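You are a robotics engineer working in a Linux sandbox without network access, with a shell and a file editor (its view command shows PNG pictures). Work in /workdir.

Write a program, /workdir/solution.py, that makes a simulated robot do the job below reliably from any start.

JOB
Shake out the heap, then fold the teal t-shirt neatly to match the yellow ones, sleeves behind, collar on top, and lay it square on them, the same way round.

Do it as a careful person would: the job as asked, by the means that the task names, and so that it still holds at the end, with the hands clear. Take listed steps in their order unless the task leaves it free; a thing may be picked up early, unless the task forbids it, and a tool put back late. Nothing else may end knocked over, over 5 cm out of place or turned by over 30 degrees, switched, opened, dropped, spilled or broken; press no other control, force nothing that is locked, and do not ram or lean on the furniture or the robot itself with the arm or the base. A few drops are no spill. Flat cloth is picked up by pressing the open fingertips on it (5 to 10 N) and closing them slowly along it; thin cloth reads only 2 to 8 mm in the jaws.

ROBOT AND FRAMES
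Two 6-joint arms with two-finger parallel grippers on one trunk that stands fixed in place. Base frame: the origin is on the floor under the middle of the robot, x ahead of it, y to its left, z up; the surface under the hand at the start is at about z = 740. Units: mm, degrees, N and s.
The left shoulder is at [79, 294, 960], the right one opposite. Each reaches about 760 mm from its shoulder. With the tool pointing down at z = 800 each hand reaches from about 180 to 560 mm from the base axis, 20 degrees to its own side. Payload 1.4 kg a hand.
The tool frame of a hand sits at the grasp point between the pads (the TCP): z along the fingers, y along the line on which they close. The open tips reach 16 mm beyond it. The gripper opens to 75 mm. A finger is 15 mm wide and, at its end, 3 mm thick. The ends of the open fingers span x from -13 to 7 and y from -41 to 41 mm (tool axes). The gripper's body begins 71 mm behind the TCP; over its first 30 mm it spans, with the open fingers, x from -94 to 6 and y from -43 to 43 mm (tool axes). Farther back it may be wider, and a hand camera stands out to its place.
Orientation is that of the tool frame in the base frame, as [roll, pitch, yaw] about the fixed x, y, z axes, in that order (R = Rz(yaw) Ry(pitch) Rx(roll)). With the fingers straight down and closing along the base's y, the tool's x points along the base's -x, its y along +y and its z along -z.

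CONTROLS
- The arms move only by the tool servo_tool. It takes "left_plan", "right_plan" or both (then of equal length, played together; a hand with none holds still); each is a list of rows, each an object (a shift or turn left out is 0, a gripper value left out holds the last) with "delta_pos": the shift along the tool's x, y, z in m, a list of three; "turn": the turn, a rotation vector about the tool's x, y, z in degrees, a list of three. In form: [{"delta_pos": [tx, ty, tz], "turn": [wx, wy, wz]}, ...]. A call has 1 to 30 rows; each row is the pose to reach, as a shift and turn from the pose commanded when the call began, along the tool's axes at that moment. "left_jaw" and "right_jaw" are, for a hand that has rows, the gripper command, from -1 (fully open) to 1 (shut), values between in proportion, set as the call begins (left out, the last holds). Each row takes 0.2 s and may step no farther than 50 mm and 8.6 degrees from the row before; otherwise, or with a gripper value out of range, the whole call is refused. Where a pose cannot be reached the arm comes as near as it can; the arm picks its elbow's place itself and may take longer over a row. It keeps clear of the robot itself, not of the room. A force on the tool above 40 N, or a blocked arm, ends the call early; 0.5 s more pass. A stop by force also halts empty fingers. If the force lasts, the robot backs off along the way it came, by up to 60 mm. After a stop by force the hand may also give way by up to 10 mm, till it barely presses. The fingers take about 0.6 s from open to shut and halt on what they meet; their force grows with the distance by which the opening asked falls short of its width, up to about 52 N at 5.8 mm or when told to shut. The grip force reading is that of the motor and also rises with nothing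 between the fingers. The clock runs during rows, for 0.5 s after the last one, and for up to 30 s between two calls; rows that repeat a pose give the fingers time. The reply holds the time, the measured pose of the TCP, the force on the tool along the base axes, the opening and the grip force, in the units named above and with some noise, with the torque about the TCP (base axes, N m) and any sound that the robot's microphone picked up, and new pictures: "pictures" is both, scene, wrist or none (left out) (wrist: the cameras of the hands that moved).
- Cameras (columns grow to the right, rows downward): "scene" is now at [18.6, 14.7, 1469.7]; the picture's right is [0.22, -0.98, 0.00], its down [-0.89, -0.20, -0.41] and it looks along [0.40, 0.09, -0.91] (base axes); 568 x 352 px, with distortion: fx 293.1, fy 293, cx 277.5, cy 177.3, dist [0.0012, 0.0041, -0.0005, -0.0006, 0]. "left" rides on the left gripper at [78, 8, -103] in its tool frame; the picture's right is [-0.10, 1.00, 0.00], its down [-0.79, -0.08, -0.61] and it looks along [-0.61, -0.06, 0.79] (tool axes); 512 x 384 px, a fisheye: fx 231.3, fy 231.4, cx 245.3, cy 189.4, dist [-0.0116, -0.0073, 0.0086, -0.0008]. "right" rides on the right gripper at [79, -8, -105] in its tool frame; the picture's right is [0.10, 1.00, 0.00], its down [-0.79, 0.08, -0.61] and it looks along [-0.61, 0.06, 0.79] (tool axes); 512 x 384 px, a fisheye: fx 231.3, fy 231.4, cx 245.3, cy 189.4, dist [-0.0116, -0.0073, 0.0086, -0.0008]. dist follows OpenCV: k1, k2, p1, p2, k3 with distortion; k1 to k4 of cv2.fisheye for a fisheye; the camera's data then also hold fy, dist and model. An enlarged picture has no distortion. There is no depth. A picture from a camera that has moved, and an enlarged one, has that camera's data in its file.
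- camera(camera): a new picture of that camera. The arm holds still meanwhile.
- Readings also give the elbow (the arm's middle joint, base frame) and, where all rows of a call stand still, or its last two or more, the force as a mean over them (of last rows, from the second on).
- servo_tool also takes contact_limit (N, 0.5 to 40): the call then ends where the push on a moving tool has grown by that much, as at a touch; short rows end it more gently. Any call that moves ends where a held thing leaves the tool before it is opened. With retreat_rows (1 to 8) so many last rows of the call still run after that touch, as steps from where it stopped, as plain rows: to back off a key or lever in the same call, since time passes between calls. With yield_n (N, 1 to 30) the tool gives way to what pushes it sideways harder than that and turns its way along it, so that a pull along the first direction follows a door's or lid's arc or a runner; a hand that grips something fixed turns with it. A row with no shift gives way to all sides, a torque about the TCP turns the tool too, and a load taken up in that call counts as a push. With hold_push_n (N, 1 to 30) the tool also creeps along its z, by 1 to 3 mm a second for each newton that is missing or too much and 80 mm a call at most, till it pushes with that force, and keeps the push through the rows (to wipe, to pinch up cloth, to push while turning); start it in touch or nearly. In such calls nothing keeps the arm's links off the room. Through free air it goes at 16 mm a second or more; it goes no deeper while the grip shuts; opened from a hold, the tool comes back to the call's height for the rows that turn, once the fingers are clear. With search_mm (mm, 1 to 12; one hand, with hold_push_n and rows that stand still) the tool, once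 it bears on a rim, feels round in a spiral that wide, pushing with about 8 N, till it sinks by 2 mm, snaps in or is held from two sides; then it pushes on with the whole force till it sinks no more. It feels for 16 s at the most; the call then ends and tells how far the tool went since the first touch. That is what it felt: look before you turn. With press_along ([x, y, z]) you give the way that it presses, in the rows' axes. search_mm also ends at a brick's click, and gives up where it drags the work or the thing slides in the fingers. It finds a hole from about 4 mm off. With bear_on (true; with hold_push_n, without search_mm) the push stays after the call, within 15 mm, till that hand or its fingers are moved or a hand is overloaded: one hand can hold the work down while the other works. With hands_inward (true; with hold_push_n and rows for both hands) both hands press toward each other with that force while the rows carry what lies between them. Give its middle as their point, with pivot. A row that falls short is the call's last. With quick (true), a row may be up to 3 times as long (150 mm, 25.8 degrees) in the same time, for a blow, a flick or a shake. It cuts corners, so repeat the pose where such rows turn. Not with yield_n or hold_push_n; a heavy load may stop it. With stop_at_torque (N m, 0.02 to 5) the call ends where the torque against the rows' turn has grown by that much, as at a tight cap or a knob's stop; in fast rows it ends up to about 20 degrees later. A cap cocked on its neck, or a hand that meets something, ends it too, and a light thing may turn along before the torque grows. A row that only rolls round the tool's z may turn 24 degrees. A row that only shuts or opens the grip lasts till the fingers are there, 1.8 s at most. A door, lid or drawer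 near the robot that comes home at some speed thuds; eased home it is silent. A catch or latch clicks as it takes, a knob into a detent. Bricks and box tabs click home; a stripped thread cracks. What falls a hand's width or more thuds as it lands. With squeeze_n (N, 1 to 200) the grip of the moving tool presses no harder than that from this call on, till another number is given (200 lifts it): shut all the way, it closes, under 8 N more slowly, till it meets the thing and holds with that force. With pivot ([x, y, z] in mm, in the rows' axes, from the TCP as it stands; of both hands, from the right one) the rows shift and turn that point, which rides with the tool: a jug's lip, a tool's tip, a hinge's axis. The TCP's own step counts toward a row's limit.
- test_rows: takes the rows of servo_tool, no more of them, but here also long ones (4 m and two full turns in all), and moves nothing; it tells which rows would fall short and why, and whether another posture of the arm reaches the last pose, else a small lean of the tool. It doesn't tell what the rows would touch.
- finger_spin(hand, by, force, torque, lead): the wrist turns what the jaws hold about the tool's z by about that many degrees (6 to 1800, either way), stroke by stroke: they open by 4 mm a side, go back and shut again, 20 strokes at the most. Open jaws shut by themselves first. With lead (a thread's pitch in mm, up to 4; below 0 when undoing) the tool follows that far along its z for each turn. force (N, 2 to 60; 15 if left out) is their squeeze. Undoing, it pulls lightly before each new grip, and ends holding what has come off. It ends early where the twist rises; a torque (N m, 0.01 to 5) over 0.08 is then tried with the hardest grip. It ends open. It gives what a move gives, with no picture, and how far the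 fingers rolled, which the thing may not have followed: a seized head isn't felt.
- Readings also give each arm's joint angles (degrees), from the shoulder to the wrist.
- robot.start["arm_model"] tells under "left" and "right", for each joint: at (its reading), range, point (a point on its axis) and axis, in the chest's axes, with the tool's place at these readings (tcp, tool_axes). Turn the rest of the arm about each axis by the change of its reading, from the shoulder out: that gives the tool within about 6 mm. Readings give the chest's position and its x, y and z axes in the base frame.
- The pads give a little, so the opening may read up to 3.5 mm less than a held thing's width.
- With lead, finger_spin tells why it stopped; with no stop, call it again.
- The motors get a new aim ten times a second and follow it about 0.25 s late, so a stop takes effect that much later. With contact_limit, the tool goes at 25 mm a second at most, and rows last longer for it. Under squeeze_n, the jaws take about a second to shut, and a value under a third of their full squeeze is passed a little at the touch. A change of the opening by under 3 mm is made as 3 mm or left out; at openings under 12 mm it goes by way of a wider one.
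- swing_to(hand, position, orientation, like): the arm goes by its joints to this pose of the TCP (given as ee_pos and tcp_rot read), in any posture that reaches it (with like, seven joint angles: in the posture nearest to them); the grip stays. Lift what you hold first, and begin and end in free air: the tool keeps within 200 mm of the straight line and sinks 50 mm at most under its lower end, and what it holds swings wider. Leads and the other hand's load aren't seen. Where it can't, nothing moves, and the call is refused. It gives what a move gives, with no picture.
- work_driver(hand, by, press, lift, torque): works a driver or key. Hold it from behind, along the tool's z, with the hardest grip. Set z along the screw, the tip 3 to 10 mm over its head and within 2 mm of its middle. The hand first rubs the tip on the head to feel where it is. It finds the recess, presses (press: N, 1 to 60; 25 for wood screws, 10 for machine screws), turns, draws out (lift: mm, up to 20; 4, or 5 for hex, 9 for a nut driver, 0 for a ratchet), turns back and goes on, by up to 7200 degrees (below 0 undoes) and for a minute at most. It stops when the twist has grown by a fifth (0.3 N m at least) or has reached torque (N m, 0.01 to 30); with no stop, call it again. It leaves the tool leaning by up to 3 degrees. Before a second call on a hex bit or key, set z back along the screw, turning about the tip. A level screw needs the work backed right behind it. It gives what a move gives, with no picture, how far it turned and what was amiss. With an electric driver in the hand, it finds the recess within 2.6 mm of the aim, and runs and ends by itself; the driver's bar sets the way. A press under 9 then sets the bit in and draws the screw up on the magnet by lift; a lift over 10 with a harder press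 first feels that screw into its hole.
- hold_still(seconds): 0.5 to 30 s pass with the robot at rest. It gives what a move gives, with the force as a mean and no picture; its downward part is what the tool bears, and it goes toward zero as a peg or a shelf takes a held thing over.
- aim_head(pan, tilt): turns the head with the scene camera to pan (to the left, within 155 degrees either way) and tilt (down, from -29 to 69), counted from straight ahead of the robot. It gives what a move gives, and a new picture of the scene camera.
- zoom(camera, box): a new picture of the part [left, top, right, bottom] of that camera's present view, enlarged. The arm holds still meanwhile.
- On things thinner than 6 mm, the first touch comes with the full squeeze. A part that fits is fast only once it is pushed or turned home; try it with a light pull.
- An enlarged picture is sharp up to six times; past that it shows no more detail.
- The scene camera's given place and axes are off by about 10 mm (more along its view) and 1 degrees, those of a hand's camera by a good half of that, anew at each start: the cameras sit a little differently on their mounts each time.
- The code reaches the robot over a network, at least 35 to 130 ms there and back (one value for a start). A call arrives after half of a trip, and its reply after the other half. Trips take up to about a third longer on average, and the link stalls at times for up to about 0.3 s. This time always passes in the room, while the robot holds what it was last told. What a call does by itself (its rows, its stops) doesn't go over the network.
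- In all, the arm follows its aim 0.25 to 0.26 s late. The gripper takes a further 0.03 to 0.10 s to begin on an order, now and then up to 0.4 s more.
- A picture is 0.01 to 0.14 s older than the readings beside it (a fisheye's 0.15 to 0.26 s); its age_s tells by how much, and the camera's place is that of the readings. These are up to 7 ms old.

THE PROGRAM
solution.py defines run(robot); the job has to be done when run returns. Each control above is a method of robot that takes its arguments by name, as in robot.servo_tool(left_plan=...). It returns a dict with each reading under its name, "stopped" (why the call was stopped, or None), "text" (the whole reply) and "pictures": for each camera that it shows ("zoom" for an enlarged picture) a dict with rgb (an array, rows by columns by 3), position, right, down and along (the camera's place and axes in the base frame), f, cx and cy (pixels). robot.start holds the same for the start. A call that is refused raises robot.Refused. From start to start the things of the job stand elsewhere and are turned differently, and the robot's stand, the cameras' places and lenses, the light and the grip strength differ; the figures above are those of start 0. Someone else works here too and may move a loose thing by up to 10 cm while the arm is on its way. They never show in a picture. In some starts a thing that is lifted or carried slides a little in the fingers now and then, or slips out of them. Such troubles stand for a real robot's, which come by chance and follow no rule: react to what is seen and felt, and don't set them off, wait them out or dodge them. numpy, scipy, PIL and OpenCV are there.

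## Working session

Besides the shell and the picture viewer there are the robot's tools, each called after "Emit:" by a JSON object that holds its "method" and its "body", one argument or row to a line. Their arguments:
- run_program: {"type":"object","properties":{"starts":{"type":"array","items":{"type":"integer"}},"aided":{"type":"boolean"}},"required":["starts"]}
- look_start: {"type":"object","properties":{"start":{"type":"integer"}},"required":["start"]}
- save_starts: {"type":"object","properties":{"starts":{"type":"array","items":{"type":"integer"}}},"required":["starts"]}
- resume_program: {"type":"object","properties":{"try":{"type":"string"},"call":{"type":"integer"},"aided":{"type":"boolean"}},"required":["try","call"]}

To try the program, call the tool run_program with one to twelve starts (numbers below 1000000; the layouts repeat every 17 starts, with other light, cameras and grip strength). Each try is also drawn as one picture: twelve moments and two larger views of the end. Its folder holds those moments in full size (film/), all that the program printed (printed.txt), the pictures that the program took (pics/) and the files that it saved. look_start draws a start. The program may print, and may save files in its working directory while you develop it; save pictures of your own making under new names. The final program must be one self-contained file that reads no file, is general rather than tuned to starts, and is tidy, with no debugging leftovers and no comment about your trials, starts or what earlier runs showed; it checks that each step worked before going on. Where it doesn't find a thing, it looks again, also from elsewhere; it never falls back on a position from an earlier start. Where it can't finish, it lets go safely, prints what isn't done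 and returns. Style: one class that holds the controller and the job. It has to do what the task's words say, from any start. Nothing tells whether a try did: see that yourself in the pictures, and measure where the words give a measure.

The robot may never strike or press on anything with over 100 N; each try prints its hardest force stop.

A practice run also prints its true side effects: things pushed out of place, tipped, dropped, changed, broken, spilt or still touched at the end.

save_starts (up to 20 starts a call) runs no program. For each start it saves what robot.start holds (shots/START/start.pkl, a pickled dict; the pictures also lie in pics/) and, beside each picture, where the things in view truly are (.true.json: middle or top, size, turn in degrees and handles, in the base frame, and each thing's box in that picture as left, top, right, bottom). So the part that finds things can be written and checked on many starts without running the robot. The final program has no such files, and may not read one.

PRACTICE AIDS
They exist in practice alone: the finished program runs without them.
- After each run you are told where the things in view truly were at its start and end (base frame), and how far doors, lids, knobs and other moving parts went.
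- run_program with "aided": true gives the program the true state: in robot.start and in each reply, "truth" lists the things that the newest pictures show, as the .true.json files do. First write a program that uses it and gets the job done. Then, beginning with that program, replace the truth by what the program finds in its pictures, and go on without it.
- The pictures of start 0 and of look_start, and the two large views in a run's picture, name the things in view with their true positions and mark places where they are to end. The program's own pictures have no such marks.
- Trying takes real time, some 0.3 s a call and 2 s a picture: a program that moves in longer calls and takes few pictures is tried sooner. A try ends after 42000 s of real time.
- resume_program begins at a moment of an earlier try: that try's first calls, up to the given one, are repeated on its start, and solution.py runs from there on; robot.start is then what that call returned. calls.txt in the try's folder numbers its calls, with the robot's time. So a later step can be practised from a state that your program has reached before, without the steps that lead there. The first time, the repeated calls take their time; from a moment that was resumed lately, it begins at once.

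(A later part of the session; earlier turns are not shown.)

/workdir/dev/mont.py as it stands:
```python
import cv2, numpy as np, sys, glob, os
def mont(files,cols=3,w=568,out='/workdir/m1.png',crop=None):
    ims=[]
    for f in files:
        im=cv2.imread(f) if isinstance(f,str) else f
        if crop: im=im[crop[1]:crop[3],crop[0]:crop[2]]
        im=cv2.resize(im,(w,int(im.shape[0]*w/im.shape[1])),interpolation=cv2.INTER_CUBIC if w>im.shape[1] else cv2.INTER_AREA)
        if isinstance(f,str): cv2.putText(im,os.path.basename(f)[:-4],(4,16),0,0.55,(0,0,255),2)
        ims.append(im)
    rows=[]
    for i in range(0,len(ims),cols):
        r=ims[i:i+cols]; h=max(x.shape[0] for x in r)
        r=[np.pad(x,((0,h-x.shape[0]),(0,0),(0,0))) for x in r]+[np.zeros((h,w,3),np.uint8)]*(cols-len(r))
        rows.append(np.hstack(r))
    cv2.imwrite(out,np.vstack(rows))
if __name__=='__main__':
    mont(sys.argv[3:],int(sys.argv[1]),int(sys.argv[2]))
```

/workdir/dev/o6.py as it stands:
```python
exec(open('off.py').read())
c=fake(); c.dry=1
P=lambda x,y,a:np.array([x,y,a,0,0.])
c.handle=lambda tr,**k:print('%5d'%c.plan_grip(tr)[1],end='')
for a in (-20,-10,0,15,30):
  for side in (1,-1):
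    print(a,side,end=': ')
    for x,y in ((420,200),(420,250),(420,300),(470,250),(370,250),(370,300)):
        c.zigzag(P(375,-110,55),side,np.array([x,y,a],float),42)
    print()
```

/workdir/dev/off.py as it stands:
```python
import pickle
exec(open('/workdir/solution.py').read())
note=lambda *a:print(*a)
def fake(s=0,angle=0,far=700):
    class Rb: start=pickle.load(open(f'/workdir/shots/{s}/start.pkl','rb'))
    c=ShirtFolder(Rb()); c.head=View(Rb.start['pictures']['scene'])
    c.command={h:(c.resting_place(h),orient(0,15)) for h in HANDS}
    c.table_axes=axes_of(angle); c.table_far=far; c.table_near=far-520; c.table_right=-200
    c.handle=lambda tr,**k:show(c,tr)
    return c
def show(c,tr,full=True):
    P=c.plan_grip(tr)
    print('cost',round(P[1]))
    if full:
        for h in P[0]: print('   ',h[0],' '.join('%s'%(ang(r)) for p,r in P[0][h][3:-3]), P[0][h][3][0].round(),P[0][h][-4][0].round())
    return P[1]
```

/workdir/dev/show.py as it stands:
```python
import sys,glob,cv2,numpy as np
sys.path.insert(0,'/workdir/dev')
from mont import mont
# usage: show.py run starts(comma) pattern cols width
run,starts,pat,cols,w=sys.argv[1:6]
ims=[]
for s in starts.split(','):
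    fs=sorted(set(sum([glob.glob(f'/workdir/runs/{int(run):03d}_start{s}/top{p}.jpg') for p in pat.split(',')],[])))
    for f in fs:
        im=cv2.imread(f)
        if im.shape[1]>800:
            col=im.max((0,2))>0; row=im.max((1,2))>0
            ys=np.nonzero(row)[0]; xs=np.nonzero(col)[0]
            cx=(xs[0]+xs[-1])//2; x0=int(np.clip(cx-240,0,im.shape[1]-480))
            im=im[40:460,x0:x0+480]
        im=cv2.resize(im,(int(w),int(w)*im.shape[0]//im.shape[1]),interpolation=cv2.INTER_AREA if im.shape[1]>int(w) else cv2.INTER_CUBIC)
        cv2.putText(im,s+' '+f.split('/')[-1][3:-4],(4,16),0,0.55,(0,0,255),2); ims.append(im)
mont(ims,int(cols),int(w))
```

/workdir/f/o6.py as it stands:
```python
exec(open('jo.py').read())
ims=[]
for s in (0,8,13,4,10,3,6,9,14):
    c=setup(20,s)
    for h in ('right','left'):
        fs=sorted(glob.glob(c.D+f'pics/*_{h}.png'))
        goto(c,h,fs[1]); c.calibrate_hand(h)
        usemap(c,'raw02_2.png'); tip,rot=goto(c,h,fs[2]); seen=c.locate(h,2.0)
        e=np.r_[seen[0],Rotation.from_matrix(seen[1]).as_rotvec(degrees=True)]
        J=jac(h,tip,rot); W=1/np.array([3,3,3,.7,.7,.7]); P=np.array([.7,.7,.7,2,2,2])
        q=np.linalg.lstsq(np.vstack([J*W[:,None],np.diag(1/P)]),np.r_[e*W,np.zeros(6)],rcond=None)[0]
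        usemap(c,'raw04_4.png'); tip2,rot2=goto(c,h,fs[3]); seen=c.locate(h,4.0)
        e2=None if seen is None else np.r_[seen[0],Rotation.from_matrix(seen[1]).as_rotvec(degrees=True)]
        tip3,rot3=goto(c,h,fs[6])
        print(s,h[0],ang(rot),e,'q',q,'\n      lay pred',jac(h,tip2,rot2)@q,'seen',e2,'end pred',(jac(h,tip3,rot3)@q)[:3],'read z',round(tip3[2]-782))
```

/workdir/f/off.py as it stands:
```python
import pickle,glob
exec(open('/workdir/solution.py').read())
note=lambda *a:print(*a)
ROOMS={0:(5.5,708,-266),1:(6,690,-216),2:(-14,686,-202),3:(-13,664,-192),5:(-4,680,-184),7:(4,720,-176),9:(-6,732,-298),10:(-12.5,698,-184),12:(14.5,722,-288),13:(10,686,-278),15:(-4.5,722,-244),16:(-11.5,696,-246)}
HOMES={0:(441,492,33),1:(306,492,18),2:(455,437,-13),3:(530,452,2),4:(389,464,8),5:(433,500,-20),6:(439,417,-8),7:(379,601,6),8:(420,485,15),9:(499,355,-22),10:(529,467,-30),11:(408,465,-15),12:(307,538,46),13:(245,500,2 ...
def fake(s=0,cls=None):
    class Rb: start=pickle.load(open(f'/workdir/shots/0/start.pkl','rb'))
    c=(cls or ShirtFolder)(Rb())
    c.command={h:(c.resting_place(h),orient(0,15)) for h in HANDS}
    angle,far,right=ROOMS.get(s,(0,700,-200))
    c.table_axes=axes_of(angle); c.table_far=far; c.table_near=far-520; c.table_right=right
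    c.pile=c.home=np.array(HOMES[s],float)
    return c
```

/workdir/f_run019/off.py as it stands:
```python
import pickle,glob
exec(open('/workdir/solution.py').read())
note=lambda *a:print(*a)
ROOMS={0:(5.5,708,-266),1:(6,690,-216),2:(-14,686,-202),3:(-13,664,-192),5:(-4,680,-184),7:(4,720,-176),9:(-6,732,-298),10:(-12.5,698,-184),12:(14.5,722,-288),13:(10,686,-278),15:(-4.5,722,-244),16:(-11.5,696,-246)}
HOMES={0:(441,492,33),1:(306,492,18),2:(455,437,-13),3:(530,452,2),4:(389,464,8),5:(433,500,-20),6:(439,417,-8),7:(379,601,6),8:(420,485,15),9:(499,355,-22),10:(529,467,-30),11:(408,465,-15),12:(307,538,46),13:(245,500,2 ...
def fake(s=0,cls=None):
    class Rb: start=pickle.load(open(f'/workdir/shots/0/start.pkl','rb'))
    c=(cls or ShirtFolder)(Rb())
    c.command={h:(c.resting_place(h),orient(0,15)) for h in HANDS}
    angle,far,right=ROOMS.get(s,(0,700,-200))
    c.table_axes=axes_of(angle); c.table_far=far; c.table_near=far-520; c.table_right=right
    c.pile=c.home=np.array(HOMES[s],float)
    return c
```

```bash
cd /workdir/f; cp -r /workdir/f /workdir/f_run020; python3 o6.py 2>&1 | cut -c1-200; grep -h -A12 "push \[" ../runs/020_start13/log.txt | cut -c1-220 | head -40
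```

```text
0 r -76/0/1 [-3.2 -7.6 -5.  -1.1  2.7  3.7] q [-0.4  0.6 -0.1  1.3  0.2 -3.5] 
      lay pred [-1.1 -9.3 -4.4 -2.3  0.4  2.8] seen [ 3.9 -9.3 -7.9 -3.1  2.9  2.9] end pred [  4.   -9.3 -11.3] read z 37
0 l -86/5/1 [-2.5  0.2 -0.9 -0.5  1.6  2.4] q [ 0.3  0.2 -0.2  0.7  0.6 -1.9] 
      lay pred [-1.2 -0.1  0.5  0.   1.3  2.2] seen [ 2.5  4.1 -0.7  1.9  0.6  1.9] end pred [-2.5 -1.5 -0.3] read z 24
8 r -85/-4/1 [-5.7 -8.6 -6.9 -2.9  4.9  3.1] q [-0.2  0.9 -0.4  3.1  1.3 -2.6] 
      lay pred [ -4.2 -14.2  -6.1  -3.9   0.9   1.8] seen [ -4.6 -10.2  -4.7  -4.3   3.8   0.7] end pred [  1.8 -14.1 -17.1] read z 36
8 l -85/5/1 [-2.4 -3.6 -0.7 -1.6 -2.1  1.7] q [-0.1 -0.3  0.5 -1.5  0.7 -1.7] 
      lay pred [ 3.7 -5.2  0.7 -1.1 -0.7  1.6] seen [ 2.6 -4.1  0.4 -0.3 -0.8  2.5] end pred [ 5.7 -3.5 -0.2] read z 22
13 r -72/0/1 [ -0.8 -13.9  -4.   -2.1   2.5  -0.8] q [-0.9  0.4  0.   2.   0.9  0. ] 
      lay pred [ -1.2 -12.5  -6.3  -2.2   1.2  -1.4] seen None end pred [  7.8 -12.6 -10.4] read z 31
13 l -82/1/1 [-1.3 -2.5 -1.7  0.1 -0.4  1.1] q [-0.2  0.1  0.1 -0.4  0.  -1.2] 
      lay pred [ 0.3 -2.2 -1.3  0.  -0.   1. ] seen [ 2.7  1.1 -4.   3.1  0.8  0.5] end pred [ 1.2 -2.4 -1.1] read z 25
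4 r -78/4/1 [ 3.1  1.6  1.4 -1.1 -3.4  1.3] q [ 0.6 -0.4  0.1 -1.6  1.9 -0.7] 
      lay pred [ 6.5  2.6  4.7 -0.1 -2.6  0.1] seen None end pred [2.2 5.9 6.6] read z 13
4 l -87/5/1 [-4.3 -0.5 -1.7 -1.8 -0.4  3. ] q [ 0.4 -0.1  0.3 -0.6  1.3 -2.5] 
      lay pred [ 1.9 -2.5  0.9 -1.1  0.6  2.9] seen [ 0.5 -0.5  1.8  0.7  0.5  2.5] end pred [ 2.  -2.6 -0.5] read z 20
10 r 76/1/0 [-1.5  2.6 -0.9  0.9 -1.3  0.3] q [ 0.2 -0.2  0.3 -0.9 -0.3  0. ] 
      lay pred [-0.1  3.   1.4  0.7 -0.4  0.4] seen [ 0.6  2.6 -0.8 -0.5 -1.9  3.8] end pred [-2.3  3.4  2.9] read z 22
10 l -102/5/1 [ 0.6 -3.9 -0.4 -0.1 -1.4 -3.6] q [-0.5 -0.1  0.2 -0.7 -0.3  2.7] 
      lay pred [-1.5 -2.1 -0.7 -0.2 -1.  -3.2] seen [ 1.  -0.1 -1.6  1.8  0.3 -3.5] end pred [ 2.3 -1.3 -0.5] read z 19
3 r -91/-15/1 [-1.6 -5.2 -3.9 -1.   1.4 -0.5] q [-0.3  0.3  0.   0.9  0.7  0.3] 
      lay pred [-0.6 -5.9 -3.6 -1.1  0.5 -0.9] seen [ 4.2 -4.8 -7.2 -5.   1.  -4.3] end pred [ 3.3 -5.2 -6.7] read z 33
3 l -101/5/1 [-2.2  3.6 -2.2  0.7  1.   2.3] q [ 0.2  0.3  0.   0.5 -0.3 -1.8] 
      lay pred [-0.6  2.5 -2.   0.7  0.8  2. ] seen [ 4.1  0.3  1.7  0.7 -0.2  0.4] end pred [-3.   1.1 -1.8] read z 20
6 r -88/-4/1 [ 1.1 -4.  -2.9 -2.9  0.6 -0.7] q [ 0.3  0.2 -0.2  0.5  2.3  0.9] 
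      lay pred [ 2.4 -4.5 -1.6 -1.3 -0.4 -1.9] seen None end pred [ 2.7 -1.7 -3.2] read z 33
6 l -98/5/1 [-0.8  9.8 -1.3  2.9  2.1  4.3] q [ 0.4  0.4 -0.2  1.5 -1.7 -3.3] 
      lay pred [-0.5  7.8 -4.1  2.7  1.9  3.5] seen [ 5.6  6.4 -3.6  2.8  1.3  1.5] end pred [-7.2  5.7 -1.4] read z 25
9 r -96/-9/1 [-1.5 -2.5 -0.3 -0.8 -0.5  1.8] q [ 0.  -0.1  0.1  0.   0.7 -1.7] 
      lay pred [ 2.2 -2.5  0.3 -1.2 -1.2  0.8] seen [ 1.6  1.8  1.9 -1.7 -0.8  1.2] end pred [ 2.3 -1.4 -0.3] read z 19
9 l -97/5/1 [-1.1 10.5 -2.   6.1  1.3  3.7] q [-0.3  0.6 -0.2  1.9 -4.1 -3.3] 
      lay pred [-3.8 10.6 -9.1  5.2  1.7  2.5] seen [ 5.4  8.1 -0.7  0.6  0.7  0.4] end pred [-10.    7.4  -3.8] read z 16
14 r -87/-4/1 [-0.6 -1.  -2.   0.5  1.   5.3] q [-0.2  0.4 -0.2  0.2 -0.5 -4.7] 
      lay pred [ 1.6 -2.3 -1.8 -2.2 -1.5  3.7] seen None end pred [ 1.9 -3.3 -4.6] read z 27
14 l -87/5/1 [-2.3  1.  -2.1  1.2  0.4  2.1] q [-0.1  0.2  0.1  0.1 -0.8 -1.9] 
      lay pred [-0.5  0.9 -2.9  1.3  0.6  1.6] seen [ 3.8  1.8 -6.5  2.9  0.6  1. ] end pred [-1.3 -0.  -2. ] read z 27
  push [ 90. 112. 317.   0.] cost 31 opening 75 -72/-10/0
SEE 6 share 0.25 t=180 real=4377 [(0.3, 816.0, [[377, 574], [391, 520], [316, 566], [333, 489]])]
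STACK [295.5 511.9  18.6] expected [246.  496.8  18. ] home [246.  496.8  19.3] [([300.0, 512.0], 19.0), ([313.0, 520.0], 20.0)]
HOME centre [ 5  2 10] top 34.0 neck [118  13  -4] corners [93 34] [ 89 -22] [33 46] [ 24 -32] open 0.3
  plan 17 l 19/0/0 19/-5/0 19/-15/0 19/-15/0 19/-15/0 19/-5/0 19/0/0 19/5/0
  plan 4836 l 179/15/0 179/15/0 -171/-5/10 -171/-5/10 -171/-5/10 159/-15/10 149/-5/0 149/-5/0
  plan 49 l -101/-25/-30 -91/-20/-30 -81/-15/-30 -81/-10/-30 -81/-10/-30 -71/-5/-10 -71/0/0 -71/0/0
  push [180. 178.  52.   0.] cost 17 opening 75 19/-15/0
SHORT stopped in row 2 (left hand): the force on the tool passed its limit at 40 N (the readings are from after the stop); the commanded pose is now the measured one []
   at t=189.2 real=4518 | l p=[389 537 747] d=[0 0 0] F=[-8 -6  1] w=75.0
LETGO
  plan 11 l 19/0/0 19/-5/0 19/-15/0 19/-15/0 19/-15/0 19/-5/0 19/0/0 19/5/0
  plan 4813 l 179/15/0 179/15/0 -171/-5/10 -171/-5/10 -171/-5/10 159/-15/10 149/-5/0 149/-5/0
  plan 62 l 69/35/30 79/30/30 89/20/30 99/15/30 89/15/30 89/15/20 89/15/10 89/15/10
  push [180. 178.  52.   0.] cost 11 opening 75 19/-15/0
SEE 7 share 0.21 t=207 real=4758 [(0.29, 816.0, [[320, 547], [332, 493], [259, 542], [272, 465]])]
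STACK [236.  488.8  15.9] expected [246.  496.8  18.6] home [246.  496.8  19.3] [([240.0, 489.0], 16.0), ([253.0, 497.0], 17.0)]
HOME centre [ 5  2 10] top 34.0 neck [116  13  -5] corners [93 34] [ 90 -22] [33 46] [ 24 -32] open 0.29
```

```bash
cd /workdir/runs; ls 020_start13; tail -42 020_start13/calls.txt | cut -c1-200
```

```text
calls.txt
film
film.png
log.txt
pics
printed.txt
raw01_4.png
raw02_2.png
raw03_4.png
raw04_4.png
raw05_52.png
raw06_52.png
raw07_52.png
solution.py
top01_halve.jpg
top02_lay_on_pile.jpg
top03_c0hang.jpg
top04_c0zig.jpg
top05_c0end.jpg
top06_c1hang.jpg
top07_c1zig.jpg
top08_c1end.jpg
top09_c2hang.jpg
top10_c2zig.jpg
top11_c2end.jpg
top12_laid.jpg
top13_home.jpg
top14_trouble.jpg
top15_home.jpg
86 155.1 s swing_to
87 156.3 s aim_head
88 156.5 s zoom
89 157.1 s zoom
90 161.3 s servo_tool
91 162.6 s servo_tool
92 163.6 s servo_tool
93 165.1 s servo_tool
94 166.3 s servo_tool
95 167.6 s servo_tool
96 168.9 s servo_tool
97 170.1 s servo_tool
98 171.4 s servo_tool
99 172.6 s servo_tool
100 173.9 s servo_tool
101 175.1 s servo_tool
102 177.6 s servo_tool
103 179.1 s aim_head
104 180.3 s aim_head
105 180.5 s zoom
106 181.1 s zoom
107 184.4 s servo_tool
108 185.7 s servo_tool
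109 186.8 s servo_tool
110 188.1 s servo_tool
111 189.2 s servo_tool
112 189.4 s camera
113 190.4 s servo_tool
114 192.6 s servo_tool
115 193.5 s swing_to
116 196.5 s servo_tool
117 198.0 s servo_tool
118 199.0 s servo_tool
119 200.2 s servo_tool
120 201.3 s servo_tool
121 202.5 s servo_tool
122 204.6 s servo_tool
123 205.8 s aim_head
124 207.0 s aim_head
125 207.2 s zoom
126 207.8 s zoom
127 209.6 s servo_tool
```

```bash
cd /workdir; python3 dev/show.py 20 16,33,50 '*_out,*_hang?,*halve' 5 390; grep -h "^OP\|PRINT\|SEE\|  lay" runs/020_start33/log.txt | cut -c1-200
```

```text
SEE 1 share 0.20 t=15 real=34 [(0.2, 851.0, [[244, -135], [316, -141], [350, -253], [284, -60]])]
SEE 2 share 0.20 t=17 real=39 [(0.2, 851.0, [[244, -135], [316, -141], [350, -253], [284, -60]])]
OP draw_out {'left': array([279.7, -54.6, 740. ])} {'left': '40/0/0'}
  lay (array([ 346., -270.]), -100.0)
SEE 3 share 0.38 t=55 real=875 [(0.4, 779.0, [[342, 16], [409, 110], [406, 180], [356, -262]])]
OP stretch_out {'left': array([407.6, 164.9, 740. ]), 'right': array([ 351.4, -262.6,  740. ])} {'left': '63/0/0', 'right': '43/5/0'}
  lay (array([274.,  -6.]), 180.0)
SEE 4 share 0.67 t=87 real=1639 [(0.7, 772.0, [[554, -173], [538, 122], [255, 176], [271, -257]])]
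OP open_out {'left': array([524.5, 109.5, 740. ]), 'right': array([ 541. , -172.5,  740. ])} {'left': '83/0/0', 'right': '73/10/0'}
  PRINT faces robot True
  lay (array([ 346., -270.]), -100.0)
SEE 5 share 0.46 t=130 real=2437 [(0.48, 776.0, [[335, -144], [356, -280], [414, 50], [390, 69]])]
OP stretch_out {'left': array([406.8, 149.3, 740. ]), 'right': array([ 347.2, -271.7,  740. ])} {'left': '62/0/0', 'right': '62/5/0'}
  lay (array([274.,  -6.]), 180.0)
SEE 6 share 0.50 t=162 real=3350 [(0.55, 767.0, [[472, -77], [279, -245], [499, -25], [374, 227]])]
OP open_out {'left': array([487. , -31.5, 740. ]), 'right': array([ 283., -228.,  740.])} {'left': '74/-15/0', 'right': '64/0/0'}
  PRINT faces robot True
  lay (array([ 346., -270.]), -100.0)
SEE 7 share 0.38 t=208 real=4462 [(0.4, 770.0, [[450, 174], [366, -1], [347, -262], [407, 197]])]
OP stretch_out {'left': array([429.8, 186.9, 740. ]), 'right': array([ 345.9, -263.4,  740. ])} {'left': '59/0/0', 'right': '69/0/0'}
  lay (array([274.,  -6.]), 180.0)
SEE 8 share 0.42 t=240 real=5264 [(0.46, 784.0, [[294, 224], [473, 6], [273, -257], [249, 221]])]
OP draw_out {'left': array([ 284.7, -247.6,  740. ])} {'left': '-50/30/0'}
  lay (array([ 346., -270.]), -100.0)
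```

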